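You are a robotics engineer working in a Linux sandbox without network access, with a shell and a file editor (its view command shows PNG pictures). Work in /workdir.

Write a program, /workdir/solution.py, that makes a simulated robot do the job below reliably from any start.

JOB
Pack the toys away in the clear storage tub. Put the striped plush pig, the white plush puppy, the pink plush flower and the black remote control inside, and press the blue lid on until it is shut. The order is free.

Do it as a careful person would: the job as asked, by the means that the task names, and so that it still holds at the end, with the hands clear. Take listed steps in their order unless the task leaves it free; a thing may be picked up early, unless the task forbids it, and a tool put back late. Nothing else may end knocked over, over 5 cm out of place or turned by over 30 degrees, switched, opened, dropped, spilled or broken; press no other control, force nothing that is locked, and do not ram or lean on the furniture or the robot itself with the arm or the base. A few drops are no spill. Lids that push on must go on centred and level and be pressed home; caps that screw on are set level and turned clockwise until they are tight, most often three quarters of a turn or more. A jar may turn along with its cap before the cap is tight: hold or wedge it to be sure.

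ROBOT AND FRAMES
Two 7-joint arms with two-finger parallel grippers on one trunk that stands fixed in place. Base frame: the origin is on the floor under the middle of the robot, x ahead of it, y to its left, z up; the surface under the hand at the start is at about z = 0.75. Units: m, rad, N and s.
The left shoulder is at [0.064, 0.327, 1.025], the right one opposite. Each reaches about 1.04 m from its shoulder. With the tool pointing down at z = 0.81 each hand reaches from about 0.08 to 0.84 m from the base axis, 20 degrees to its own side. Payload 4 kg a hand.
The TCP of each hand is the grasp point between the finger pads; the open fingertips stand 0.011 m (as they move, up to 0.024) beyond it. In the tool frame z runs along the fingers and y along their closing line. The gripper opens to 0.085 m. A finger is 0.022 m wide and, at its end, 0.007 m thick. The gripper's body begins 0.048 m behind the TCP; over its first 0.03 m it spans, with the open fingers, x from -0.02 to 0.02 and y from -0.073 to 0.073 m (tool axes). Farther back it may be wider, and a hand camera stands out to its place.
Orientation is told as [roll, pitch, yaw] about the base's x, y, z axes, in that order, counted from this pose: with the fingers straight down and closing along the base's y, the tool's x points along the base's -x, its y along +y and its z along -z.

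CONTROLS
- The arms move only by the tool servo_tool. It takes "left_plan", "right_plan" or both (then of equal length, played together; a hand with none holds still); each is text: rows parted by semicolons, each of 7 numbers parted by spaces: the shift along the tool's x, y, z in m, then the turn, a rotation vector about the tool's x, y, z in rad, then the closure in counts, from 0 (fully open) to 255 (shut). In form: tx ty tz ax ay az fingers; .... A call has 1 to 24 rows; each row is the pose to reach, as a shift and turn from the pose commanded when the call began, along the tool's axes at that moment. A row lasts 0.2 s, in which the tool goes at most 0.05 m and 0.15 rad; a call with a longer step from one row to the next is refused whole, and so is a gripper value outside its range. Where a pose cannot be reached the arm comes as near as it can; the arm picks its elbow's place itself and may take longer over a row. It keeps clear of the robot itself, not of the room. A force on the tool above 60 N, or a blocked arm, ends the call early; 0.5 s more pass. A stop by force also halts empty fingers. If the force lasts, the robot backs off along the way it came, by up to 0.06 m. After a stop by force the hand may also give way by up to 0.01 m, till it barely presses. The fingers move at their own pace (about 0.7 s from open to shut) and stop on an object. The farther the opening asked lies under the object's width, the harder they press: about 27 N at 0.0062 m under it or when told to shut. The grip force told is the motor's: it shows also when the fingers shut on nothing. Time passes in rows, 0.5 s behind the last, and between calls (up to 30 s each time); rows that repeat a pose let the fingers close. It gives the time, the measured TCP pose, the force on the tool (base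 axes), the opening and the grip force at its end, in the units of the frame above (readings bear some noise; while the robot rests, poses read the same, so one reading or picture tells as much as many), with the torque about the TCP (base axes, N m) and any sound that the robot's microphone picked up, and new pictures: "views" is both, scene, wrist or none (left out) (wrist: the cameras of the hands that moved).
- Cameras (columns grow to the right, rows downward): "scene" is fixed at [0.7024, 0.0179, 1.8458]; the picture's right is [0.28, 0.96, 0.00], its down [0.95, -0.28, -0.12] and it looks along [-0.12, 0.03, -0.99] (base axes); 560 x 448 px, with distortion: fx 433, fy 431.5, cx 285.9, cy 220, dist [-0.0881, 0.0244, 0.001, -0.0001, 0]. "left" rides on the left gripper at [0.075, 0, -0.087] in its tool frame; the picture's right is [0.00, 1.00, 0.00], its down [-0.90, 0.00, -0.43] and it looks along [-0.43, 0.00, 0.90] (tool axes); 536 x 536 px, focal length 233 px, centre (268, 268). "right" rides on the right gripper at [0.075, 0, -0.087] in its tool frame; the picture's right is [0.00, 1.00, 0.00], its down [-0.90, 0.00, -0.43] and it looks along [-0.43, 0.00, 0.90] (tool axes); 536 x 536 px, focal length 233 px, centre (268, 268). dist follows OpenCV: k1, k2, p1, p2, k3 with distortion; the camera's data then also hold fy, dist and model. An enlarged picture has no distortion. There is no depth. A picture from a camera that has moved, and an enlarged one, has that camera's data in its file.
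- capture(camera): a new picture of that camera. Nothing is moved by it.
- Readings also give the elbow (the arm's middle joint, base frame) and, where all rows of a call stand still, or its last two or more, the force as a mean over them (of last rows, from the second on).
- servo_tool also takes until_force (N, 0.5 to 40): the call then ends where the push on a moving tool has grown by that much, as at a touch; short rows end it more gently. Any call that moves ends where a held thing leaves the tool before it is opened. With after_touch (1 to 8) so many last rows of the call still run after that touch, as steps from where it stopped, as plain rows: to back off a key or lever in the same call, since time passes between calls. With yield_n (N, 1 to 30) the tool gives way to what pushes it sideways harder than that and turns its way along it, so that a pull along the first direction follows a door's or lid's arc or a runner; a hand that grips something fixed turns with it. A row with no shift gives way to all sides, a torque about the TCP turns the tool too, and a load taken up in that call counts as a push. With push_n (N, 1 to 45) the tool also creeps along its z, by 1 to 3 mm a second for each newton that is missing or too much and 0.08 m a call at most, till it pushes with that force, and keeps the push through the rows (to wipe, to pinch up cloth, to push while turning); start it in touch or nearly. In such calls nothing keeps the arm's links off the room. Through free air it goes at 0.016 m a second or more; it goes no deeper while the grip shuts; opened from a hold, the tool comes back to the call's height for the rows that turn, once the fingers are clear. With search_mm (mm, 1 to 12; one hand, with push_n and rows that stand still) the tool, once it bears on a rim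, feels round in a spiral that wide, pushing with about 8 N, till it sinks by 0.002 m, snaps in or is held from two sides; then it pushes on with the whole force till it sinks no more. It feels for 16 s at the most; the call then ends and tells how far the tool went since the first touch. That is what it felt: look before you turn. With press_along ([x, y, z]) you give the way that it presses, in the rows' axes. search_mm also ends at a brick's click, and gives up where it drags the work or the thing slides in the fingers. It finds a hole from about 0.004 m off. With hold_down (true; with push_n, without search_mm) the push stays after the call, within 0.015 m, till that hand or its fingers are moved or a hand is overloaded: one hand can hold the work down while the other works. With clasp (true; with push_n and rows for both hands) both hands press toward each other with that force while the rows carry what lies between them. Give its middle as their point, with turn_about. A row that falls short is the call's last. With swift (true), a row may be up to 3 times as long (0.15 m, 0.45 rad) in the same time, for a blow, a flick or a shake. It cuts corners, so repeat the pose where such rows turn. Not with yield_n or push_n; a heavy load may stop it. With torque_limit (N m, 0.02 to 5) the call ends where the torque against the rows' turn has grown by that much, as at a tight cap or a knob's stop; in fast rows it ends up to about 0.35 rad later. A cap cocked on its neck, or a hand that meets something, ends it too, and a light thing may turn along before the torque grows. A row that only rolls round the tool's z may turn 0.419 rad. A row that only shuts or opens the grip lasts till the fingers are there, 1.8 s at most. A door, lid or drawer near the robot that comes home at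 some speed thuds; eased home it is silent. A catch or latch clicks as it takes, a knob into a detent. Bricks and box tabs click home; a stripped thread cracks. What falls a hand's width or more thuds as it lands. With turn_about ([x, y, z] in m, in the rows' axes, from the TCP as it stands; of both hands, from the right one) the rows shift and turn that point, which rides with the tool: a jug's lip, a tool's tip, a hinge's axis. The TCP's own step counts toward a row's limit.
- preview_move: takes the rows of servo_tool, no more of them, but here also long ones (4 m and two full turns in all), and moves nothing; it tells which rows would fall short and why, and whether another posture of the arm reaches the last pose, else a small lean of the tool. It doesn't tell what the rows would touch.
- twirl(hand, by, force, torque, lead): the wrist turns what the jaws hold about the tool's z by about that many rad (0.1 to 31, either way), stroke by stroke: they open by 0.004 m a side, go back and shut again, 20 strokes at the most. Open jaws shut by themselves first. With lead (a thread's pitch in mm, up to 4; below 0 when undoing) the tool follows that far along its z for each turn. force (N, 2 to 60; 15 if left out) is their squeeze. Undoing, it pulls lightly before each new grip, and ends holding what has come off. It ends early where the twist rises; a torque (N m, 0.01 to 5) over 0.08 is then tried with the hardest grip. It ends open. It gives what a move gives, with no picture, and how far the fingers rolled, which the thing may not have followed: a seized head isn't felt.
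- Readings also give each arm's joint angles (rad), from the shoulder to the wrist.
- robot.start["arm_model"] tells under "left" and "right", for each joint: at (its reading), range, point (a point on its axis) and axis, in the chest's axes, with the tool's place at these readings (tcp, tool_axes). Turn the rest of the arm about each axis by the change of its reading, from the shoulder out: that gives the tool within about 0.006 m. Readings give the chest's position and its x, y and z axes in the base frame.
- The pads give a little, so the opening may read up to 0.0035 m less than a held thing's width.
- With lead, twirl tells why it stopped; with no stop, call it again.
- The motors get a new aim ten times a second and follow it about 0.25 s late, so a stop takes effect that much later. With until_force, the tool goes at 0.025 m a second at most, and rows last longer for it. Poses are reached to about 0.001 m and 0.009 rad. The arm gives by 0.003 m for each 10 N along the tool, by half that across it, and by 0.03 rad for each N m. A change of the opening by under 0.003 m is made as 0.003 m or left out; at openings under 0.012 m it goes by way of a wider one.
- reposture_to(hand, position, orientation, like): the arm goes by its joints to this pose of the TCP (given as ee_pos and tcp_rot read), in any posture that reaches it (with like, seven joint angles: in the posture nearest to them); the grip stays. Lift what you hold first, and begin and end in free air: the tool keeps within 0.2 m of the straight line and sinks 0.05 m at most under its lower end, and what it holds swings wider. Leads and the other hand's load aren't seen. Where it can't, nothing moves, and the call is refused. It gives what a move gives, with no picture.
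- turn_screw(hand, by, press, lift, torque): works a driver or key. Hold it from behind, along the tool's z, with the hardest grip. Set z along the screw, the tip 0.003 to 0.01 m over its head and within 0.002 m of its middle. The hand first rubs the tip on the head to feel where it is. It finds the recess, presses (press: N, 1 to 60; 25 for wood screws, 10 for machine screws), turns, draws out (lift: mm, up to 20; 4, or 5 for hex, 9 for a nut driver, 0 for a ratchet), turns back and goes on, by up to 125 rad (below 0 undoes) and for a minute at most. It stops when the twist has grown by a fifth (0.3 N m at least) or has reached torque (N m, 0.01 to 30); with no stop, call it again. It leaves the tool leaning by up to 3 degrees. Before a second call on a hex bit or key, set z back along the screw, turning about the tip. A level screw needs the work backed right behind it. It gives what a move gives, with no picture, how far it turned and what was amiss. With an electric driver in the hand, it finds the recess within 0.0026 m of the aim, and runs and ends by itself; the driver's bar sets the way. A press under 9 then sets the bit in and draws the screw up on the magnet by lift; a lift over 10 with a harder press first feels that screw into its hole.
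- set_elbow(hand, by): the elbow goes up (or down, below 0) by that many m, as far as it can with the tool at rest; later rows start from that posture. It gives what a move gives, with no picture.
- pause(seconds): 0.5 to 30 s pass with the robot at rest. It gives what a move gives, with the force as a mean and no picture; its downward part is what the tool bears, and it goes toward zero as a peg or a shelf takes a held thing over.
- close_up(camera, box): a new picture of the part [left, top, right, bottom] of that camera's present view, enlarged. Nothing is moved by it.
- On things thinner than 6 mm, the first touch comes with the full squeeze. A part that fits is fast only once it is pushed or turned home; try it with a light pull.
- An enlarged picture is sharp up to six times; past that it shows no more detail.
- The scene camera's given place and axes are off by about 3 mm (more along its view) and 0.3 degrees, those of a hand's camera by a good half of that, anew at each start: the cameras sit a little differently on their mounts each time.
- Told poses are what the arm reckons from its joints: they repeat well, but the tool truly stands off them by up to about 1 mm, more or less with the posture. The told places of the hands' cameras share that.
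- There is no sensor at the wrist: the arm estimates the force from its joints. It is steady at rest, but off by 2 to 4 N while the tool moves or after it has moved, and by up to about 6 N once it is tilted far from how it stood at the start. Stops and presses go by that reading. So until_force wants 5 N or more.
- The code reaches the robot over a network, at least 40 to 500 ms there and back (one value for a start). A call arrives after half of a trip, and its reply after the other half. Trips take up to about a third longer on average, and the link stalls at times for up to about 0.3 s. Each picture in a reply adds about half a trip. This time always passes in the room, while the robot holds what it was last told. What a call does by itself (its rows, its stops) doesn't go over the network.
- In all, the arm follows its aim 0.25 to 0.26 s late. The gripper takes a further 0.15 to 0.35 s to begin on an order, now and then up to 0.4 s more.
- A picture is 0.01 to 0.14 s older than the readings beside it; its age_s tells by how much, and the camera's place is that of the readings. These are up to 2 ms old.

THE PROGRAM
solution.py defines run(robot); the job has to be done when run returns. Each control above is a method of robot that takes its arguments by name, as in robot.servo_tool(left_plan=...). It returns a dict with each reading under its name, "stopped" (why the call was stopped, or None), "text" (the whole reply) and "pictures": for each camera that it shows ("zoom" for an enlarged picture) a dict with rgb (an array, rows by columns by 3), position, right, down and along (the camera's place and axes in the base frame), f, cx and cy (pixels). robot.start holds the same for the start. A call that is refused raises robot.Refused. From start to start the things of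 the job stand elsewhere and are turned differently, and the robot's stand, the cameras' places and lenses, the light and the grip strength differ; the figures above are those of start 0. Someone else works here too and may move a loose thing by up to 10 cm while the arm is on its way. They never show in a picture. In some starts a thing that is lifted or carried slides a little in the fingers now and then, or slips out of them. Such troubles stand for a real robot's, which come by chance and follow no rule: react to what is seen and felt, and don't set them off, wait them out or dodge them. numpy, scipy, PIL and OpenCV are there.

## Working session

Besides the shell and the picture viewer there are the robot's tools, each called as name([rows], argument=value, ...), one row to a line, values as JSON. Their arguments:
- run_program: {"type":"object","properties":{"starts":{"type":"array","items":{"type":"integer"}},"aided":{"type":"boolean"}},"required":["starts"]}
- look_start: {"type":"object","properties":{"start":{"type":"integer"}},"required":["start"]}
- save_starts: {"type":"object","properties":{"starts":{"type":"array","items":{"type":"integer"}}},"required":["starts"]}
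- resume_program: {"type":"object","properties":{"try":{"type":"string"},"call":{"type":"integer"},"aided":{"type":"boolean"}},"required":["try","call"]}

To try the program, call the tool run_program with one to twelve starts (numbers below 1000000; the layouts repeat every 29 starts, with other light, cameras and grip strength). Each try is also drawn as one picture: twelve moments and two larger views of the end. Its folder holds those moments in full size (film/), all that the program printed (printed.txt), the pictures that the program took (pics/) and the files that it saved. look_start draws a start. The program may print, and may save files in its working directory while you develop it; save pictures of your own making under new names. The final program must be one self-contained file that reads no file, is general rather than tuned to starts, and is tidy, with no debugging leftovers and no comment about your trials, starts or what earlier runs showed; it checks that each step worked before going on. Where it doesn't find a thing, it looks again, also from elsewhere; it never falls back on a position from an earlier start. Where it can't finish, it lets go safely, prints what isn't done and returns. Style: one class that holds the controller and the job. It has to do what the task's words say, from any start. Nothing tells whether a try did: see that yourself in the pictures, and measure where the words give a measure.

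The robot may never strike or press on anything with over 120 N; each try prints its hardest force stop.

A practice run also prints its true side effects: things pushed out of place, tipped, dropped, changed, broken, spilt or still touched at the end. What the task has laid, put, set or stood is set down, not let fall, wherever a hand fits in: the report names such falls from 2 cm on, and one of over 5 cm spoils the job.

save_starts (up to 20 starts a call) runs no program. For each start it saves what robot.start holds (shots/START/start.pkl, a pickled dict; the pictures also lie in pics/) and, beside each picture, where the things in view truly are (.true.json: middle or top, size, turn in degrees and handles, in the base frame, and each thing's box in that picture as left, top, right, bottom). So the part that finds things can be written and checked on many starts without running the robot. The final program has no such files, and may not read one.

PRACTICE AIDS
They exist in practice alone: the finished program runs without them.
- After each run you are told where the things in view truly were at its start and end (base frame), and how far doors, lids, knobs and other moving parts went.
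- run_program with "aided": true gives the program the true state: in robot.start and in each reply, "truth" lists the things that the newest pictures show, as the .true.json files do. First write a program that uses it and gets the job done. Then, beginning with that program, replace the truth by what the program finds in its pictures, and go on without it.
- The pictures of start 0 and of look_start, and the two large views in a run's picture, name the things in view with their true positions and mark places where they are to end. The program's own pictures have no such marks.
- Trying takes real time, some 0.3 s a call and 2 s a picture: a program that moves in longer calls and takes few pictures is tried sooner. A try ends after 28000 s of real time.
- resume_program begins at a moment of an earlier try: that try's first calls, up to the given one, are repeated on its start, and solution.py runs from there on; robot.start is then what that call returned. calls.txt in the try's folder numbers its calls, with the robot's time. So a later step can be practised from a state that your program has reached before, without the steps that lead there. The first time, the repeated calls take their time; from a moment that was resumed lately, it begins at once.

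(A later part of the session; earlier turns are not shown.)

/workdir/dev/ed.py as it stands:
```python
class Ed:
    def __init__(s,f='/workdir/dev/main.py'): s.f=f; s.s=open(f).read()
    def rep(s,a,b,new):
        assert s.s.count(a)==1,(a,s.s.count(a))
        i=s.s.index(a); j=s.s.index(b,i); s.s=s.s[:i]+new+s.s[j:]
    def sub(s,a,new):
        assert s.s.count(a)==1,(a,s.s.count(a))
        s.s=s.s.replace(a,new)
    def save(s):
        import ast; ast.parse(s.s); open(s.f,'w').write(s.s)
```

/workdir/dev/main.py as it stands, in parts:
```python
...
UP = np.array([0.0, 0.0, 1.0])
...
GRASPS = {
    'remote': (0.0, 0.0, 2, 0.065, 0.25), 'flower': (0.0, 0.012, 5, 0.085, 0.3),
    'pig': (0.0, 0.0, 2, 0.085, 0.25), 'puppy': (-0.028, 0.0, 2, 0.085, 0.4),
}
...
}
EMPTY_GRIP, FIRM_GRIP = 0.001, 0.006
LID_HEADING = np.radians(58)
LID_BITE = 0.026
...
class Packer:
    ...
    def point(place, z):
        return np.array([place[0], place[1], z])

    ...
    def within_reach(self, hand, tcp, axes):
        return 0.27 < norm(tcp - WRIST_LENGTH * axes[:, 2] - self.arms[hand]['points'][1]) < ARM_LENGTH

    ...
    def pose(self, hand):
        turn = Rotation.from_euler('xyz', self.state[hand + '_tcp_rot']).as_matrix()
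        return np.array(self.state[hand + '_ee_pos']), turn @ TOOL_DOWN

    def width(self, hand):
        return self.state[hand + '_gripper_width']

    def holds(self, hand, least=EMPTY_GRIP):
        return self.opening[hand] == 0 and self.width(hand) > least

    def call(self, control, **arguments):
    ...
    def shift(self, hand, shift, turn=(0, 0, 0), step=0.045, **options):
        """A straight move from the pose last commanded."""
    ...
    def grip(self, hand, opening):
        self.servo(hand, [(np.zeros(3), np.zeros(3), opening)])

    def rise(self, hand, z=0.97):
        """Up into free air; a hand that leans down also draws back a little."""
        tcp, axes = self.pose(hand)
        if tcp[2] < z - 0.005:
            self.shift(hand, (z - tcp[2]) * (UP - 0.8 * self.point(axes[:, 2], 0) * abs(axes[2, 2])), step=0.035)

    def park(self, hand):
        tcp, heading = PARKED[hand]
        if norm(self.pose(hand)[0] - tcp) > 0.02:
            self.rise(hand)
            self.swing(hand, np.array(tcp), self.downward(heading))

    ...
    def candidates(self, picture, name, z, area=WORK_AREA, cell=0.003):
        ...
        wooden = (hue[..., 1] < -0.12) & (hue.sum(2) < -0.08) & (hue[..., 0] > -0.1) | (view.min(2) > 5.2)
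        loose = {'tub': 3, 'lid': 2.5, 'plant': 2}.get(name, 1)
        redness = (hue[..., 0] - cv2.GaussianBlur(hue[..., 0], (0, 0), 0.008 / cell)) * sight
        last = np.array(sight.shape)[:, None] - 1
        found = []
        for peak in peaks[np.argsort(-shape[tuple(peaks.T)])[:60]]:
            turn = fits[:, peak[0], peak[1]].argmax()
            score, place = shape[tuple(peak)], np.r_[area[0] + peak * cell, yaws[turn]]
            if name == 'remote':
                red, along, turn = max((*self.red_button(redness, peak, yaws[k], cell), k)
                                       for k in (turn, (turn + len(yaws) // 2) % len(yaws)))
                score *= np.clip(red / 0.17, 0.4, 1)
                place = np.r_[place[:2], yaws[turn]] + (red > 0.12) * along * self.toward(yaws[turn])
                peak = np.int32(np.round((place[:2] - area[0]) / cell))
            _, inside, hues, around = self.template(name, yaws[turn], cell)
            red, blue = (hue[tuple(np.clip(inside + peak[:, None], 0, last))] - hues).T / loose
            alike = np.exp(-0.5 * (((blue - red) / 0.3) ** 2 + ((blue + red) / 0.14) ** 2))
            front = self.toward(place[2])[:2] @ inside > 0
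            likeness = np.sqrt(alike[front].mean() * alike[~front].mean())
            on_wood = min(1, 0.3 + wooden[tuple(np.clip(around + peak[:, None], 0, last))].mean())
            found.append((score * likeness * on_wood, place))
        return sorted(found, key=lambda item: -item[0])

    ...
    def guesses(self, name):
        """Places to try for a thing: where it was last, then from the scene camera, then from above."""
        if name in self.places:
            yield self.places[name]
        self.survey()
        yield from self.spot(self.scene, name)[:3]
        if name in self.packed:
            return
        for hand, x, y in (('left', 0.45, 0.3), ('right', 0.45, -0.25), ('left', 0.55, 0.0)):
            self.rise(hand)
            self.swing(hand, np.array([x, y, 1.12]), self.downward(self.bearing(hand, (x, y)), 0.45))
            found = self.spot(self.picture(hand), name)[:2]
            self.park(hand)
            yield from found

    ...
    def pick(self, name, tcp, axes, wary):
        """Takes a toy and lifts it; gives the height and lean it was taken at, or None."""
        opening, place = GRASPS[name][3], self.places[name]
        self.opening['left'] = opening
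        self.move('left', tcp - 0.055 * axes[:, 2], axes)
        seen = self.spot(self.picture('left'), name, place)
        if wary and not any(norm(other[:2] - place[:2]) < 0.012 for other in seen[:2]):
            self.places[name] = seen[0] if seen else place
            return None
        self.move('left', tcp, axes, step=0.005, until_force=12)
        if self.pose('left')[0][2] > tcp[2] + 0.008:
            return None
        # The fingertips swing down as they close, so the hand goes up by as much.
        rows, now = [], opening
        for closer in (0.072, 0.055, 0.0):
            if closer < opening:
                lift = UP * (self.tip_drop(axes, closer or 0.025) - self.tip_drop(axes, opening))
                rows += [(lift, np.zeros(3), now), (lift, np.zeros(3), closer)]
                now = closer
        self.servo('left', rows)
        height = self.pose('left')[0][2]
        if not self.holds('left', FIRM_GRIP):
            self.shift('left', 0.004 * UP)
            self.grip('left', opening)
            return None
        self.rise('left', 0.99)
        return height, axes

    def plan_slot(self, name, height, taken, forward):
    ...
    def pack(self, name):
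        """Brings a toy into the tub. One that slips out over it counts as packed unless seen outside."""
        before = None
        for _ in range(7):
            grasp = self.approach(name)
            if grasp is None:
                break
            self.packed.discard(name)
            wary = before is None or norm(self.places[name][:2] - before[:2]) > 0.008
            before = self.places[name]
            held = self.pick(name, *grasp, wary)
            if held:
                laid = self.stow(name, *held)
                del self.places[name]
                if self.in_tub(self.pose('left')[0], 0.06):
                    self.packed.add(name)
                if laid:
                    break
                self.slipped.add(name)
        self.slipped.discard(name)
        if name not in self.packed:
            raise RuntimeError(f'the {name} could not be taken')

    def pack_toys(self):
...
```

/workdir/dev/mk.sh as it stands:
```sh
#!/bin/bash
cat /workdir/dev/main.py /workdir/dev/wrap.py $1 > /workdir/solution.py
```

```bash
cd /workdir; cp dev/main.py dev/main_v5.py; cat > dev/e1.py <<'EOF'
from ed import Ed
e=Ed()
e.sub("EMPTY_GRIP, FIRM_GRIP = 0.001, 0.006\n","EMPTY_GRIP, EASY_GRIP, FIRM_GRIP = 0.0012, 0.0025, 0.006\n")
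e.sub("""        return self.opening[hand] == 0 and self.width(hand) > least
""",'''        """Whether something keeps the jaws wider than they were asked to stand."""
        return self.width(hand) > self.opening[hand] + least
''')
e.rep('''        """Up into free air; a hand''','''    def park(''','''        """Up into free air; a hand that is far out also draws back a little."""
        tcp, axes = self.pose(hand)
        back = 0 if self.within_reach(hand, self.point(tcp, z + 0.03), axes) else 0.8 * abs(axes[2, 2])
        if tcp[2] < z - 0.005:
            self.shift(hand, (z - tcp[2]) * (UP - back * self.point(axes[:, 2], 0)), step=0.035)

''')
e.sub("""        self.rise('left', 0.99)
        return height, axes
""",'''        if name == 'remote':
            self.ease_grip()
        self.rise('left', 0.99)
        return height, axes

    def ease_grip(self):
        """Holds a hard, tapered thing just tightly enough: jaws that drive on would shoot it away if it slid."""
        self.grip('left', self.width('left') - EASY_GRIP)
        if self.state['left_finger_force'] < 10:
            self.grip('left', 0)
''')
e.sub("for _ in range(7):\n            grasp","for _ in range(14):\n            grasp")
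e.sub("""        self.slipped.discard(name)
        if name not in self.packed:
            raise RuntimeError(f'the {name} could not be taken')
""","""        self.slipped.discard(name)
""")
e.sub("""            if name in self.places:
                self.pack(name)

""","""            if name in self.places:
                self.pack(name)
        if len(self.packed) < len(GRASPS):
            raise RuntimeError('a toy could not be found or taken')

""")
e.save()
EOF
python3 dev/e1.py; dev/mk.sh
```

```text
(no output)
```

run_program(starts=[7,14,17,30,38,60,66,67,70], aided=true)

```text
start 7: the program ran to its end; ended at 302 s after 139 calls; force stops 0; side effects: none; picture: runs/067_start7/film.png
truly, at the start (base frame, m): remote control middle [0.336, 0.385, 0.761], turned -87.0 degrees; storage tub top [0.589, 0.372, 0.753], turned 28.0 degrees; striped plush pig middle [0.4, -0.104, 0.776]; storage tub middle [0.589, 0.372, 0.802], turned 28.0 degrees; plush puppy middle [0.74, 0.081, 0.768]; plush flower middle [0.592, -0.049, 0.768]; artificial plant middle [0.583, 0.084, 0.781], turned -129.0 degrees; drive stick middle [0.342, 0.341, 0.787], turned to -0.0 degrees (shut 0.0, open 25.0)
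truly, at the end (base frame, m): remote control middle [0.62, 0.335, 0.764], turned -151.0 degrees; striped plush pig middle [0.636, 0.357, 0.801]; storage tub middle [0.59, 0.372, 0.802], turned 28.0 degrees; plush puppy middle [0.592, 0.393, 0.81]; plush flower middle [0.567, 0.398, 0.77]
truly, parts that move: drive stick turns from 0 (shut) to 25 (open) degrees: -0 at the start, -0 to 0.1 on the way, 0 at the end; light button slides from 0 (shut) to 3 (open) mm: -0 at the start, -0 to -0 on the way, -0 at the end; front wheels turns from 0 (shut) to 360 (open) degrees: 6 at the start, 6 to 6 on the way, 6 at the end; rear wheels turns from 0 (shut) to 360 (open) degrees: 0 at the start, 0 to 0 on the way, 0 at the end; clear pencil case lid turns from 0 (shut) to 115 (open) degrees: -0 at the start, -0 to -0 on the way, -0 at the end; blue pencil case lid turns from 0 (shut) to 115 (open) degrees: -0 at the start, -0 to -0 on the way, -0 at the end; pink box lid turns from 0 (shut) to 115 (open) degrees: -0 at the start, -0 to -0 on the way, -0 at the end
picks 4 surveys 3 stowlooks 5 drags 1 pushes 1 presses 1 takes 1 stick 0 refused 0 lost 1 short 0 | The toys are in the tub and the lid is shut.

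start 14: the program ran to its end; ended at 298 s after 139 calls; force stops 0; side effects: none; picture: runs/067_start14/film.png
truly, at the start (base frame, m): remote control middle [0.414, 0.236, 0.761], turned 113.0 degrees; storage tub top [0.681, 0.457, 0.753], turned -4.0 degrees; striped plush pig middle [0.5, -0.104, 0.776]; storage tub middle [0.681, 0.457, 0.802], turned -4.0 degrees; plush puppy middle [0.84, 0.081, 0.768]; plush flower middle [0.692, -0.049, 0.768]; drive stick middle [0.393, 0.275, 0.787], turned to -0.0 degrees (shut 0.0, open 25.0)
truly, at the end (base frame, m): remote control middle [0.675, 0.407, 0.764], turned 169.0 degrees; striped plush pig middle [0.732, 0.433, 0.792]; storage tub middle [0.683, 0.457, 0.802], turned -4.0 degrees; plush puppy middle [0.714, 0.478, 0.811]; plush flower middle [0.682, 0.485, 0.77]
truly, parts that move: drive stick turns from 0 (shut) to 25 (open) degrees: -0 at the start, -0.1 to 0.1 on the way, 0 at the end; light button slides from 0 (shut) to 3 (open) mm: -0 at the start, -0 to -0 on the way, -0 at the end; front wheels turns from 0 (shut) to 360 (open) degrees: 6 at the start, 6 to 6 on the way, 6 at the end; test button slides from 0 (shut) to 3 (open) mm: -0 at the start, -0 to -0 on the way, -0 at the end; tester spring slides from 0 (shut) to 3 (open) mm: -0 at the start, -0 to -0 on the way, -0 at the end; clear pencil case lid turns from 0 (shut) to 115 (open) degrees: -0 at the start, -0 to -0 on the way, -0 at the end; blue pencil case lid turns from 0 (shut) to 115 (open) degrees: -0 at the start, -0 to -0 on the way, -0 at the end; green box lid turns from 0 (shut) to 115 (open) degrees: -0 at the start, -0 to -0 on the way, -0 at the end
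picks 4 surveys 2 stowlooks 5 drags 1 pushes 1 presses 1 takes 1 stick 0 refused 0 lost 0 short 0 | The toys are in the tub and the lid is shut.

start 17: the program ran to its end; ended at 368 s after 151 calls; force stops 0; side effects: none; picture: runs/067_start17/film.png
truly, at the start (base frame, m): remote control middle [0.322, -0.014, 0.761], turned 114.0 degrees; storage tub top [0.685, 0.509, 0.753], turned 148.0 degrees; striped plush pig middle [0.45, -0.104, 0.776]; storage tub middle [0.685, 0.509, 0.802], turned 148.0 degrees; plush puppy middle [0.79, 0.081, 0.768]; plush flower middle [0.642, -0.049, 0.768]; drive stick middle [0.3, 0.024, 0.787], turned to -0.0 degrees (shut 0.0, open 25.0); light button middle [0.354, -0.039, 0.764], slid to -0.0 (shut 0.0, open 0.003); artificial plant middle [0.633, 0.084, 0.781], turned -129.0 degrees
truly, at the end (base frame, m): remote control middle [0.729, 0.49, 0.764], turned -121.0 degrees; striped plush pig middle [0.731, 0.517, 0.801]; storage tub middle [0.687, 0.51, 0.802], turned 148.0 degrees; plush puppy middle [0.678, 0.529, 0.809]; plush flower middle [0.661, 0.522, 0.77]
truly, parts that move: drive stick turns from 0 (shut) to 25 (open) degrees: -0 at the start, -0.3 to 0.1 on the way, 0.1 at the end; light button slides from 0 (shut) to 3 (open) mm: -0 at the start, -0 to -0 on the way, -0 at the end; front wheels turns from 0 (shut) to 360 (open) degrees: 6 at the start, 6 to 6 on the way, 6 at the end; test button slides from 0 (shut) to 3 (open) mm: -0 at the start, -0 to -0 on the way, -0 at the end; rear wheels turns from 0 (shut) to 360 (open) degrees: 0 at the start, 0 to 0 on the way, 0 at the end; tester spring slides from 0 (shut) to 3 (open) mm: -0 at the start, -0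 to -0 on the way, -0 at the end; green box lid turns from 0 (shut) to 115 (open) degrees: -0 at the start, -0 to -0 on the way, -0 at the end; car power switch slides from 0 (shut) to 6 (open) mm: 0 at the start, 0 to 0 on the way, 0 at the end
picks 5 surveys 3 stowlooks 5 drags 1 pushes 1 presses 1 takes 1 stick 0 refused 0 lost 1 short 0 | The toys are in the tub and the lid is shut.

start 30: the program ran to its end; ended at 336 s after 154 calls; force stops 0; side effects: none; picture: runs/067_start30/film.png
truly, at the start (base frame, m): remote control middle [0.48, 0.247, 0.761], turned 73.0 degrees; storage tub top [0.728, 0.341, 0.753], turned 175.0 degrees; striped plush pig middle [0.45, -0.104, 0.776]; storage tub middle [0.728, 0.341, 0.802], turned 175.0 degrees; plush puppy middle [0.79, 0.081, 0.768]; plush flower middle [0.642, -0.049, 0.768]; drive stick middle [0.489, 0.29, 0.787], turned to -0.0 degrees (shut 0.0, open 25.0); artificial plant middle [0.633, 0.084, 0.781], turned -129.0 degrees
truly, at the end (base frame, m): remote control middle [0.726, 0.297, 0.764], turned -9.0 degrees; striped plush pig middle [0.702, 0.297, 0.802]; storage tub middle [0.728, 0.34, 0.802], turned 175.0 degrees; plush puppy middle [0.744, 0.355, 0.801]; plush flower middle [0.728, 0.366, 0.77]
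truly, parts that move: drive stick turns from 0 (shut) to 25 (open) degrees: -0 at the start, -0.2 to 0.1 on the way, 0 at the end; light button slides from 0 (shut) to 3 (open) mm: -0 at the start, -0 to -0 on the way, -0 at the end; front wheels turns from 0 (shut) to 360 (open) degrees: 6 at the start, 6 to 6 on the way, 6 at the end; rear wheels turns from 0 (shut) to 360 (open) degrees: 0 at the start, 0 to 0 on the way, 0 at the end; clear pencil case lid turns from 0 (shut) to 115 (open) degrees: -0 at the start, -0 to -0 on the way, -0 at the end; blue pencil case lid turns from 0 (shut) to 115 (open) degrees: -0 at the start, -0 to -0 on the way, -0 at the end; car power switch slides from 0 (shut) to 6 (open) mm: 0 at the start, 0 to 0 on the way, 0 at the end; pink box lid turns from 0 (shut) to 115 (open) degrees: -0 at the start, -0 to -0 on the way, -0 at the end
picks 5 surveys 3 stowlooks 5 drags 1 pushes 1 presses 1 takes 1 stick 0 refused 0 lost 1 short 0 | The toys are in the tub and the lid is shut.

start 38: the program ran to its end; ended at 335 s after 153 calls; force stops 0; side effects: none; picture: runs/067_start38/film.png
truly, at the start (base frame, m): remote control middle [0.324, 0.026, 0.761], turned 112.0 degrees; storage tub top [0.756, 0.496, 0.753], turned 5.0 degrees; striped plush pig middle [0.5, -0.054, 0.776]; storage tub middle [0.756, 0.496, 0.802], turned 5.0 degrees; plush puppy middle [0.84, 0.131, 0.768]; plush flower middle [0.692, 0.001, 0.768]; light button middle [0.355, -0.001, 0.764], slid to -0.0 (shut 0.0, open 0.003); drive stick middle [0.304, 0.065, 0.787], turned to -0.0 degrees (shut 0.0, open 25.0); artificial plant middle [0.683, 0.134, 0.781], turned -129.0 degrees
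truly, at the end (base frame, m): remote control middle [0.762, 0.445, 0.764], turned 179.0 degrees; striped plush pig middle [0.81, 0.478, 0.795]; storage tub middle [0.756, 0.495, 0.802], turned 5.0 degrees; plush puppy middle [0.783, 0.518, 0.81]; plush flower middle [0.752, 0.519, 0.77]
truly, parts that move: light button slides from 0 (shut) to 3 (open) mm: -0 at the start, -0 to -0 on the way, -0 at the end; drive stick turns from 0 (shut) to 25 (open) degrees: -0 at the start, -0.1 to -0 on the way, 0 at the end; front wheels turns from 0 (shut) to 360 (open) degrees: 6 at the start, 6 to 6 on the way, 6 at the end; rear wheels turns from 0 (shut) to 360 (open) degrees: 0 at the start, 0 to 0 on the way, 0 at the end; test button slides from 0 (shut) to 3 (open) mm: -0 at the start, -0 to -0 on the way, -0 at the end; clear pencil case lid turns from 0 (shut) to 115 (open) degrees: -0 at the start, -0 to -0 on the way, -0 at the end; blue pencil case lid turns from 0 (shut) to 115 (open) degrees: -0 at the start, -0 to -0 on the way, -0 at the end; green box lid turns from 0 (shut) to 115 (open) degrees: -0 at the start, -0 to -0 on the way, -0 at the end
picks 5 surveys 3 stowlooks 6 drags 1 pushes 1 presses 1 takes 1 stick 0 refused 0 lost 1 short 0 | The toys are in the tub and the lid is shut.

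start 60: the program ran to its end; ended at 335 s after 145 calls; force stops 0; side effects: none; picture: runs/067_start60/film.png
truly, at the start (base frame, m): remote control middle [0.396, 0.365, 0.761], turned -2.0 degrees; storage tub top [0.612, 0.297, 0.753], turned 93.0 degrees; striped plush pig middle [0.45, -0.104, 0.776]; storage tub middle [0.612, 0.297, 0.802], turned 93.0 degrees; plush puppy middle [0.79, 0.081, 0.768]; plush flower middle [0.642, -0.049, 0.768]; drive stick middle [0.44, 0.367, 0.787], turned to -0.0 degrees (shut 0.0, open 25.0); artificial plant middle [0.633, 0.084, 0.781], turned -129.0 degrees
truly, at the end (base frame, m): remote control middle [0.608, 0.247, 0.764], turned -2.0 degrees; striped plush pig middle [0.588, 0.246, 0.802]; storage tub middle [0.613, 0.297, 0.802], turned 93.0 degrees; plush puppy middle [0.628, 0.308, 0.8]; plush flower middle [0.608, 0.32, 0.77]
truly, parts that move: drive stick turns from 0 (shut) to 25 (open) degrees: -0 at the start, -0 to 0.1 on the way, 0 at the end; light button slides from 0 (shut) to 3 (open) mm: -0 at the start, -0 to -0 on the way, -0 at the end; front wheels turns from 0 (shut) to 360 (open) degrees: 6 at the start, 6 to 6 on the way, 6 at the end; rear wheels turns from 0 (shut) to 360 (open) degrees: 0 at the start, 0 to 0 on the way, 0 at the end; clear pencil case lid turns from 0 (shut) to 115 (open) degrees: -0 at the start, -0 to -0 on the way, -0 at the end; blue pencil case lid turns from 0 (shut) to 115 (open) degrees: -0 at the start, -0 to -0 on the way, -0 at the end; pink box lid turns from 0 (shut) to 115 (open) degrees: -0 at the start, -0 to -0 on the way, -0 at the end
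picks 5 surveys 2 stowlooks 5 drags 1 pushes 1 presses 1 takes 1 stick 0 refused 0 lost 0 short 0 | The toys are in the tub and the lid is shut.

start 66: the program ran to its end; ended at 318 s after 139 calls; force stops 0; side effects: none; picture: runs/067_start66/film.png
truly, at the start (base frame, m): remote control middle [0.469, 0.166, 0.761], turned 34.0 degrees; storage tub top [0.698, 0.371, 0.753], turned -154.0 degrees; striped plush pig middle [0.5, -0.154, 0.776]; storage tub middle [0.698, 0.371, 0.802], turned -154.0 degrees; plush puppy middle [0.84, 0.031, 0.768]; plush flower middle [0.692, -0.099, 0.768]; drive stick middle [0.503, 0.194, 0.787], turned to -0.0 degrees (shut 0.0, open 25.0); light button middle [0.449, 0.13, 0.764], slid to -0.0 (shut 0.0, open 0.003); artificial plant middle [0.683, 0.034, 0.781], turned -129.0 degrees
truly, at the end (base frame, m): remote control middle [0.719, 0.328, 0.764], turned 22.0 degrees; striped plush pig middle [0.696, 0.315, 0.802]; storage tub middle [0.699, 0.371, 0.802], turned -154.0 degrees; plush puppy middle [0.709, 0.386, 0.801]; plush flower middle [0.686, 0.396, 0.77]
truly, parts that move: drive stick turns from 0 (shut) to 25 (open) degrees: -0 at the start, -0.1 to -0 on the way, -0 at the end; light button slides from 0 (shut) to 3 (open) mm: -0 at the start, -0 to -0 on the way, -0 at the end; front wheels turns from 0 (shut) to 360 (open) degrees: 6 at the start, 6 to 6 on the way, 6 at the end; rear wheels turns from 0 (shut) to 360 (open) degrees: 0 at the start, 0 to 0 on the way, 0 at the end; test button slides from 0 (shut) to 3 (open) mm: -0 at the start, -0 to -0 on the way, -0 at the end; clear pencil case lid turns from 0 (shut) to 115 (open) degrees: -0 at the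 start, -0 to -0 on the way, -0 at the end; blue pencil case lid turns from 0 (shut) to 115 (open) degrees: -0 at the start, -0 to -0 on the way, -0 at the end; green box lid turns from 0 (shut) to 115 (open) degrees: -0 at the start, -0 to -0 on the way, -0 at the end
picks 4 surveys 2 stowlooks 5 drags 1 pushes 1 presses 1 takes 1 stick 0 refused 0 lost 0 short 0 | The toys are in the tub and the lid is shut.

start 67: the program ran to its end; ended at 302 s after 139 calls; force stops 0; side effects: none; picture: runs/067_start67/film.png
truly, at the start (base frame, m): remote control middle [0.324, 0.026, 0.761], turned 112.0 degrees; storage tub top [0.756, 0.496, 0.753], turned 5.0 degrees; striped plush pig middle [0.5, -0.054, 0.776]; storage tub middle [0.756, 0.496, 0.802], turned 5.0 degrees; plush puppy middle [0.84, 0.131, 0.768]; plush flower middle [0.692, 0.001, 0.768]; light button middle [0.355, -0.001, 0.764], slid to -0.0 (shut 0.0, open 0.003); drive stick middle [0.304, 0.065, 0.787], turned to -0.0 degrees (shut 0.0, open 25.0); artificial plant middle [0.683, 0.134, 0.781], turned -129.0 degrees
truly, at the end (base frame, m): remote control middle [0.759, 0.446, 0.764], turned 180.0 degrees; striped plush pig middle [0.807, 0.483, 0.791]; storage tub middle [0.757, 0.496, 0.802], turned 5.0 degrees; plush puppy middle [0.771, 0.519, 0.813]; plush flower middle [0.748, 0.524, 0.77]
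truly, parts that move: light button slides from 0 (shut) to 3 (open) mm: -0 at the start, -0 to -0 on the way, -0 at the end; drive stick turns from 0 (shut) to 25 (open) degrees: -0 at the start, -0.1 to 0.1 on the way, 0.1 at the end; front wheels turns from 0 (shut) to 360 (open) degrees: 6 at the start, 6 to 6 on the way, 6 at the end; rear wheels turns from 0 (shut) to 360 (open) degrees: 0 at the start, 0 to 0 on the way, 0 at the end; test button slides from 0 (shut) to 3 (open) mm: -0 at the start, -0 to -0 on the way, -0 at the end; green box lid turns from 0 (shut) to 115 (open) degrees: -0 at the start, -0 to -0 on the way, -0 at the end; clear pencil case lid turns from 0 (shut) to 115 (open) degrees: -0 at the start, -0 to -0 on the way, -0 at the end; blue pencil case lid turns from 0 (shut) to 115 (open) degrees: -0 at the start, -0 to -0 on the way, -0 at the end
picks 4 surveys 2 stowlooks 5 drags 1 pushes 1 presses 1 takes 1 stick 0 refused 0 lost 0 short 0 | The toys are in the tub and the lid is shut.

start 70: the program ran to its end; ended at 273 s after 139 calls; force stops 0; side effects: none; picture: runs/067_start70/film.png
truly, at the start (base frame, m): remote control middle [0.458, 0.076, 0.761], turned -112.0 degrees; storage tub top [0.636, 0.429, 0.753], turned -164.0 degrees; striped plush pig middle [0.5, -0.054, 0.776]; storage tub middle [0.636, 0.429, 0.802], turned -164.0 degrees; plush puppy middle [0.84, 0.131, 0.768]; plush flower middle [0.692, 0.001, 0.768]; drive stick middle [0.445, 0.034, 0.787], turned to -0.0 degrees (shut 0.0, open 25.0)
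truly, at the end (base frame, m): remote control middle [0.646, 0.384, 0.764], turned 12.0 degrees; striped plush pig middle [0.625, 0.379, 0.802]; storage tub middle [0.637, 0.429, 0.802], turned -163.0 degrees; plush puppy middle [0.649, 0.449, 0.801]; plush flower middle [0.628, 0.452, 0.77]
truly, parts that move: drive stick turns from 0 (shut) to 25 (open) degrees: -0 at the start, -0.4 to -0 on the way, -0 at the end; light button slides from 0 (shut) to 3 (open) mm: -0 at the start, -0 to -0 on the way, -0 at the end; front wheels turns from 0 (shut) to 360 (open) degrees: 6 at the start, 6 to 6 on the way, 6 at the end; rear wheels turns from 0 (shut) to 360 (open) degrees: 0 at the start, 0 to 0 on the way, 0 at the end; clear pencil case lid turns from 0 (shut) to 115 (open) degrees: -0 at the start, -0 to -0 on the way, -0 at the end; blue pencil case lid turns from 0 (shut) to 115 (open) degrees: -0 at the start, -0 to -0 on the way, -0 at the end; pink box lid turns from 0 (shut) to 115 (open) degrees: -0 at the start, -0 to -0 on the way, -0 at the end
picks 4 surveys 2 stowlooks 5 drags 1 pushes 1 presses 1 takes 1 stick 0 refused 0 lost 0 short 0 | The toys are in the tub and the lid is shut.
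```

```bash
cd /workdir && wc -l dev/main.py && cat dev/main.py | head -330
```

```text
949 dev/main.py
"""Packs the remote, flower, pig and puppy into the clear tub and presses the blue lid shut.

The left hand lays each toy into its own place in the tub.  The lid is too wide and flat to be
pinched from above, so the right hand slides it part way over the table's edge, takes it by its
faces, lays it on the rim and slides it home.  The left hand then presses it down.

A thing's place is (x, y, yaw) in the base frame; a hand's pose is a point and a rotation matrix.
"""
from itertools import product

import cv2
import numpy as np
from numpy.linalg import norm
from scipy import fft, ndimage, optimize
from scipy.spatial.transform import Rotation

UP = np.array([0.0, 0.0, 1.0])
TOOL_DOWN = np.diag([-1.0, 1.0, -1.0])
TABLE = 0.75
RIM = TABLE + 0.104
LID_THICKNESS = 0.011
LID_SEATED = RIM + 0.006
WORK_AREA = ((0.12, -0.62), (1.06, 0.76))
WRIST_LENGTH = 0.31
ARM_LENGTH = 0.725
PARKED = {'left': ((0.2, 0.7, 1.1), 1.2), 'right': ((0.2, -0.65, 1.1), -1.2)}
LEVEL_POSTURE = (-1.3, 1.2, 0.1, 1.5, 2.3, -1.8, 1.3)

# Rounded squares: half width and exponent.
OUTLINES = {'tub': (0.111, 3.2), 'lid': (0.1152, 3.3)}
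# What a hand must keep clear of: half length, half width, corner radius and height.
BULK = {
    'tub': (0.112, 0.112, 0.07, 0.104), 'plant': (0.06, 0.045, 0.04, 0.08),
    'puppy': (0.07, 0.05, 0.04, 0.04), 'flower': (0.055, 0.055, 0.055, 0.035),
    'pig': (0.055, 0.03, 0.025, 0.05), 'remote': (0.06, 0.018, 0.01, 0.04),
}

# How things look from above: the height of their outline, their symmetry, the mix of log
# colours that sets them off from wood, and their patches as (colour, x, y, half length,
# half width, exponent, turn).
WOOD, WHITE, PINK = (112, 86, 45), (180, 180, 175), (170, 143, 151)
YELLOW, SOOT, SKIN = (160, 153, 105), (45, 40, 25), (170, 130, 115)
RED_BUTTON = (-0.0365, -0.018)
LOOKS = {
    'puppy': (TABLE + 0.022, 1, (0, 0, 0.6), [
        (WHITE, 0.032, 0, 0.036, 0.048, 2, 0), (WHITE, -0.04, 0, 0.043, 0.029, 3, 0),
        (WHITE, 0.036, 0.062, 0.011, 0.02, 2, 0), (WHITE, -0.028, 0.038, 0.022, 0.011, 2, -0.6),
        (WHITE, 0.036, -0.062, 0.011, 0.02, 2, 0), (WHITE, -0.028, -0.038, 0.022, 0.011, 2, 0.6)]),
    'flower': (TABLE + 0.018, 5, (1.6, -3, 1.6), [(PINK, 0, 0, 0.036, 0.036, 2, 0)] + [
        (PINK, 0.035 * np.cos(a), 0.035 * np.sin(a), 0.022, 0.022, 2, 0)
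        for a in np.radians(range(36, 360, 72))]),
    'pig': (TABLE + 0.035, 1, (-0.7, 1.1, 0.9), [
        ((190, 100, 110), -0.052, 0, 0.01, 0.013, 2, 0), (YELLOW, -0.018, 0, 0.031, 0.028, 2.4, 0),
        ((70, 52, 44), 0.026, 0, 0.025, 0.027, 2.6, 0), (WHITE, 0.001, 0, 0.004, 0.03, 4, 0),
        (SOOT, -0.006, 0, 0.0035, 0.03, 4, 0), (SOOT, -0.02, 0, 0.0035, 0.028, 4, 0),
        (SKIN, 0.028, 0.017, 0.01, 0.007, 2, 0.3), (SKIN, 0.028, -0.017, 0.01, 0.007, 2, -0.3)]),
    'remote': (TABLE + 0.018, 1, (1.7, 0, -0.3), [
        ((60, 60, 60), 0, 0, 0.06, 0.016, 8, 0), ((200, 75, 45), *RED_BUTTON, 0.007, 0.005, 2, 0),
        (YELLOW, 0.043, 0.002, 0.007, 0.007, 2, 0)]),
    'fallen remote': (TABLE + 0.03, 2, (1.7, 0, -0.3), [((50, 50, 50), 0, 0, 0.06, 0.013, 8, 0)]),
    'plant': (TABLE + 0.04, 1, (-1.8, 1.6, 0.5), [
        ((37, 80, 31), 0.014, 0, 0.027, 0.046, 2.4, 0), (WHITE, -0.032, 0, 0.025, 0.03, 4, 0)]),
    'lid': (TABLE + 0.007, 4, (-0.6, 0, 0.6), [((26, 62, 92), 0, 0, 0.1152, 0.1152, 3.3, 0)]),
    'tub': (RIM, 4, (-3, 0, 4), [((125, 108, 85), 0, 0, 0.111, 0.111, 3.2, 0)]),
}
CHROMA = np.array([[1, -1, 0], [0, -1, 1]], np.float32)
SURE = {'puppy': 0.22, 'flower': 0.2, 'pig': 0.2, 'remote': 0.24, 'plant': 0.1, 'lid': 0.35, 'tub': 0.42}

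# How a toy is taken: the point along its own axis, a lead along the hand's heading, the number
# of headings that fit it, the opening and the hand's usual lean.
GRASPS = {
    'remote': (0.0, 0.0, 2, 0.065, 0.25), 'flower': (0.0, 0.012, 5, 0.085, 0.3),
    'pig': (0.0, 0.0, 2, 0.085, 0.25), 'puppy': (-0.028, 0.0, 2, 0.085, 0.4),
}
# Where it is laid: the hand's place along and across the tub, the height of what it lies on,
# the hand's sideways lean and the opening that frees it.
SLOTS = {
    'remote': (0.0, -0.037, 0.005, -0.2, 0.042), 'flower': (0.012, 0.02, 0.011, 0.15, 0.085),
    'pig': (-0.028, -0.04, 0.031, -0.25, 0.061), 'puppy': (-0.02, 0.02, 0.041, 0.0, 0.061),
}
EMPTY_GRIP, EASY_GRIP, FIRM_GRIP = 0.0012, 0.0025, 0.006
LID_HEADING = np.radians(58)
LID_BITE = 0.026
LID_SHORT = 0.03
LID_DROOP = 0.004


class Packer:
    def __init__(self, robot):
        self.robot = robot
        self.state = robot.start
        self.arms = {hand: self.read_arm(robot.start, hand) for hand in PARKED}
        self.opening = {hand: 0.085 for hand in PARKED}
        self.places = {}
        self.templates = {}
        self.slipped = set()
        self.packed = set()
        self.first_scene = self.scene = None
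        self.stick_side = 1
        self.edges = None
        self.bias = np.zeros(3)
        self.snapped = False

    # Geometry

    @staticmethod
    def toward(angle):
        return np.array([np.cos(angle), np.sin(angle), 0.0])

    @staticmethod
    def wrap(angle, period=2 * np.pi):
        return (angle + period / 2) % period - period / 2

    @staticmethod
    def point(place, z):
        return np.array([place[0], place[1], z])

    @staticmethod
    def downward(heading, lean=0.0, roll=0.0):
        """A hand that points down, its camera toward `heading`, its tips leaning that way."""
        return Rotation.from_euler('ZXY', [heading, roll, -lean]).as_matrix() @ np.diag([1.0, -1, -1])

    def level(self, heading):
        """A hand that points level toward `heading`, one finger above the other."""
        return np.column_stack([self.toward(heading + np.pi / 2), UP, self.toward(heading)])

    @staticmethod
    def radius(half, power, angle):
        """From the middle of a rounded square to its outline."""
        return half / (abs(np.cos(angle)) ** power + abs(np.sin(angle)) ** power) ** (1 / power)

    @staticmethod
    def tip_length(opening):
        return 0.0238 - 0.0128 * (opening / 0.085) ** 2.5

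    def tip_drop(self, axes, opening):
        """How far the lowest corner of the fingertips lies under the TCP."""
        return abs(axes[2]) @ [0.011, opening / 2 + 0.007, self.tip_length(opening)]

    def clearance(self, tcp, axes, opening, skip=()):
        """The least gap between a hand, taken as a set of balls, and the known things."""
        balls = np.array(
            [(0, side * y, z, r) for side in (-1, 1) for y, z, r in (
                (opening / 2 + 0.003, 0.005, 0.01), (opening / 2 + 0.012, -0.03, 0.012),
                (0.042 + opening / 6, -0.065, 0.018))]
            + [(0.075, 0, -0.095, 0.025), (0, 0, -0.09, 0.04), (0, 0, -0.15, 0.05),
               (0, 0, -0.22, 0.05), (0, 0, -0.3, 0.05)])
        points = tcp + balls[:, :3] @ axes.T
        least = 1.0
        for name, (x, y, yaw) in self.places.items():
            if name in BULK and name not in skip:
                length, width, corner, height = BULK[name]
                local = (points[:, 0] - x + 1j * (points[:, 1] - y)) * np.exp(-1j * yaw)
                beyond = np.maximum([abs(local.real) - length + corner, abs(local.imag) - width + corner], 0)
                aside, above = norm(beyond, axis=0) - corner, points[:, 2] - TABLE - height
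                gap = np.where((aside > 0) & (above > 0), np.hypot(aside, above), np.maximum(aside, above))
                least = min(least, (gap - balls[:, 3]).min())
        return least

    # Arm model

    @staticmethod
    def read_arm(start, hand):
        model, chest = start['arm_model'][hand], np.array(start['chest axes']).T
        origin = np.array(start['chest position'])
        spins = np.array(model['axis']) @ chest.T
        return {'at': np.array(model['at']), 'range': np.array(model['range']),
                'points': np.array(model['point']) @ chest.T + origin,
                'spins': spins / norm(spins, axis=1)[:, None],
                'tcp': chest @ model['tcp'] + origin,
                'axes': Rotation.from_matrix(chest @ np.array(model['tool_axes']).T).as_matrix()}

    def forward(self, hand, joints):
        """The TCP's pose at these joint angles, and its Jacobian."""
        arm = self.arms[hand]
        turns = Rotation.from_rotvec(arm['spins'] * (joints - arm['at'])[:, None]).as_matrix()
        turn, shift, points, spins = np.eye(3), np.zeros(3), [], []
        for point, spin, step in zip(arm['points'], arm['spins'], turns):
            points.append(turn @ point + shift)
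            spins.append(turn @ spin)
            turn = turn @ step
            shift = points[-1] - turn @ point
        tcp = turn @ arm['tcp'] + shift
        jacobian = np.vstack([np.cross(spins, tcp - points).T, WRIST_LENGTH * np.transpose(spins)])
        return tcp, turn @ arm['axes'], jacobian

    def bearing(self, hand, place):
        shoulder = self.arms[hand]['points'][1]
        return np.arctan2(place[1] - shoulder[1], place[0] - shoulder[0])

    def within_reach(self, hand, tcp, axes):
        return 0.27 < norm(tcp - WRIST_LENGTH * axes[:, 2] - self.arms[hand]['points'][1]) < ARM_LENGTH

    def posture(self, hand, tcp, axes, seed=None):
        """Joint angles with the elbow up that reach the pose, or None."""
        arm = self.arms[hand]
        if seed is None:
            sense, bearing = arm['spins'][0][2], self.bearing(hand, tcp - WRIST_LENGTH * axes[:, 2])
            twist = self.wrap(np.arctan2(axes[1, 0], axes[0, 0]) - bearing)
            seed = (sense * bearing, 0.6, 0, 1.2, 0, 1.2, sense * twist)
        joints, (low, high) = np.array(seed, float), (arm['range'] + [0.06, -0.06]).T
        for _ in range(60):
            place, turn, jacobian = self.forward(hand, joints)
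            miss = np.r_[tcp - place, WRIST_LENGTH * Rotation.from_matrix(axes @ turn.T).as_rotvec()]
            if norm(miss) < 3e-4:
                return joints
            for _ in range(2):
                step = jacobian.T @ np.linalg.solve(jacobian @ jacobian.T + 4e-4 * np.eye(6), miss)
                jacobian[:, (joints <= low) & (step < 0) | (joints >= high) & (step > 0)] = 0
            joints = np.clip(joints + step * min(1, 0.4 / abs(step).max()), low, high)
        return None

    # Motion

    def pose(self, hand):
        turn = Rotation.from_euler('xyz', self.state[hand + '_tcp_rot']).as_matrix()
        return np.array(self.state[hand + '_ee_pos']), turn @ TOOL_DOWN

    def width(self, hand):
        return self.state[hand + '_gripper_width']

    def holds(self, hand, least=EMPTY_GRIP):
        """Whether something keeps the jaws wider than they were asked to stand."""
        return self.width(hand) > self.opening[hand] + least

    def call(self, control, **arguments):
        """Calls a control of the robot, and listens for the lid's snap."""
        reply = getattr(self.robot, control)(**arguments)
        self.snapped |= 'snap' in str(reply.get('heard'))
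        return reply

    def servo(self, hand, rows, **options):
        """Plays rows of (shift, turn, opening), given in base axes; tells whether all of them ran."""
        axes = self.pose(hand)[1]
        plan = []
        for shift, turn, opening in rows:
            counts = np.interp(opening, [0, 0.018, 0.028, 0.0417, 0.0651, 0.0792, 0.085],
                               [255, 200, 170, 130, 60, 20, 0])
            plan.append(' '.join(f'{value:.5f}' for value in (*shift @ axes, *turn @ axes)) + f' {counts:.0f}')
        self.opening[hand] = rows[-1][2]
        self.state = self.call('servo_tool', **{hand + '_plan': '; '.join(plan)}, **options)
        return not self.state['stopped']

    def shift(self, hand, shift, turn=(0, 0, 0), step=0.045, **options):
        """A straight move from the pose last commanded."""
        shift, turn = np.asarray(shift, float), np.asarray(turn, float)
        count = int(max(norm(shift) / step, norm(turn) / 0.14)) + 1
        for done in range(0, count, 24):
            parts = np.arange(1, min(count - done, 24) + 1) / count
            if not self.servo(hand, [(shift * k, turn * k, self.opening[hand]) for k in parts], **options):
                return False
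        return True

    def move(self, hand, tcp, axes=None, **options):
        """A straight move to a pose; tells whether the hand got there."""
        here, now = self.pose(hand)
        turn = Rotation.from_matrix((now if axes is None else axes) @ now.T).as_rotvec()
        return self.shift(hand, tcp - here, turn, **options) and norm(self.pose(hand)[0] - tcp) < 0.015

    def swing(self, hand, tcp, axes, seed=None):
        """A move by the joints through free air, into a posture with the elbow up."""
        joints = self.posture(hand, tcp, axes, seed)
        joints = seed if joints is None else joints.tolist()
        like = {'like': list(joints)} if joints else {}
        angles = Rotation.from_matrix(axes @ TOOL_DOWN.T).as_euler('xyz')
        try:
            self.state = self.call(
                'reposture_to', hand=hand, position=[float(v) for v in tcp], orientation=angles.tolist(), **like)
        except self.robot.Refused:
            return self.move(hand, tcp, axes)
        return norm(self.pose(hand)[0] - tcp) < 0.015

    def grip(self, hand, opening):
        self.servo(hand, [(np.zeros(3), np.zeros(3), opening)])

    def rise(self, hand, z=0.97):
        """Up into free air; a hand that is far out also draws back a little."""
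        tcp, axes = self.pose(hand)
        back = 0 if self.within_reach(hand, self.point(tcp, z + 0.03), axes) else 0.8 * abs(axes[2, 2])
        if tcp[2] < z - 0.005:
            self.shift(hand, (z - tcp[2]) * (UP - back * self.point(axes[:, 2], 0)), step=0.035)

    def park(self, hand):
        tcp, heading = PARKED[hand]
        if norm(self.pose(hand)[0] - tcp) > 0.02:
            self.rise(hand)
            self.swing(hand, np.array(tcp), self.downward(heading))

    # Vision

    def picture(self, camera):
        picture = self.call('capture', camera=camera)['pictures'][camera]
        if camera != 'scene':
            rows, columns = np.indices(picture['rgb'].shape[:2])
            aside = abs(columns - picture['cx']) - 1000 * self.width(camera)
            below = rows - picture['cy']
            picture['gripper'] = (below > 140) | (aside > -10) & (below > 15 + 0.5 * np.maximum(aside - 35, 0))
        return picture

    def enlarged(self, point, half):
        """An enlarged part of the scene camera's view round a point."""
        scene = self.scene
        size = np.array(scene['rgb'].shape[1::-1])
        reach = half * scene['f'] / norm(point - scene['position'])
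        middle = np.clip(self.project(scene, point), reach, size - reach)
        box = [int(v) for v in (*(middle - reach), *(middle + reach))]
        return self.call('close_up', camera='scene', box=box)['pictures']['zoom']

    @staticmethod
    def project(picture, points):
        rays = points - picture['position']
        depth = np.maximum(rays @ picture['along'], 1e-3)
        x, y = rays @ picture['right'] / depth, rays @ picture['down'] / depth
        if picture.get('dist') is not None:
            k1, k2, p1, p2, k3 = picture['dist']
            r = np.minimum(x * x + y * y, 1.5)
            gain = 1 + k1 * r + k2 * r * r + k3 * r ** 3
            x, y = (x * gain + 2 * p1 * x * y + p2 * (r + 2 * x * x),
                    y * gain + 2 * p2 * x * y + p1 * (r + 2 * y * y))
        return np.stack([picture['cx'] + picture['f'] * x,
                         picture['cy'] + picture.get('fy', picture['f']) * y], -1)

    def plan_view(self, picture, z, low, high, cell):
        """Log colours of the level plane at height z (rows along x), and where it is in sight."""
        x, y = np.meshgrid(np.arange(low[0], high[0], cell), np.arange(low[1], high[1], cell), indexing='ij')
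        u, v = np.float32(self.project(picture, np.dstack([x, y, np.full_like(x, z)]))).transpose(2, 0, 1)
        blur = max(0.4, 0.4 * cell * picture['f'] / max(picture['position'][2] - z, 0.1))
        rgb = cv2.remap(cv2.GaussianBlur(picture['rgb'], (0, 0), blur), u, v, cv2.INTER_LINEAR,
                        borderMode=cv2.BORDER_REPLICATE)
        free = ~picture.get('gripper', np.zeros(picture['rgb'].shape[:2], bool))
```

```bash
cd /workdir && python3 dev/t24.py 067; cat dev/mk.sh; ls runs | tail -15
```

```text
067_start14 w31.7 -1/31.7/t0 4/31.7/t12 -0/31.7/t12 -1/31.7/t12 0/31.7/t12 
067_start17 w31.6 39/29.1/t0 
067_start17 3/31.2/t0 3/31.2/t0 10/31.2/t15 9/30.8/t13 8/30.8/t13 9/30.8/t11 
067_start30 w30.8 LOST at z0.90 along -10 across 56
067_start30 w30.8 1/30.8/t0 -2/30.8/t12 1/30.8/t11 1/30.8/t11 1/30.8/t11 
067_start38 w31.4 2/31.4/t3 15/29.0/t0 
067_start38 w31.4 -0/31.4/t0 4/31.4/t11 -0/31.4/t12 -0/31.4/t12 2/31.4/t12 
067_start60 3/30.8/t0 3/30.8/t0 -1/30.8/t11 6/30.4/t12 7/30.4/t12 7/30.4/t11 
067_start66 w30.7 -0/30.7/t0 -4/30.7/t11 -1/30.7/t11 -1/30.7/t11 -1/30.7/t11 
067_start67 w31.3 3/31.3/t0 6/31.3/t11 3/31.3/t12 3/31.3/t12 3/31.3/t11 
067_start7 w31.5 -1/31.5/t0 2/31.5/t11 -1/31.5/t11 -1/31.5/t11 6/28.9/t0 
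067_start70 w30.7 1/30.7/t0 0/30.4/t10 4/30.4/t12 4/30.4/t12 4/30.4/t11 
12
[(-1, 31.5), (-1, 31.7), (0, 30.7), (0, 31.4), (1, 30.7), (1, 30.8), (3, 30.8), (3, 31.2), (3, 31.3), (15, 29.0), (39, 29.1)]
#!/bin/bash
cat /workdir/dev/main.py /workdir/dev/wrap.py $1 > /workdir/solution.py
063_start66
064_start66
065_start66
066_start17
066_start66
066_start7
067_start14
067_start17
067_start30
067_start38
067_start60
067_start66
067_start67
067_start7
067_start70
```

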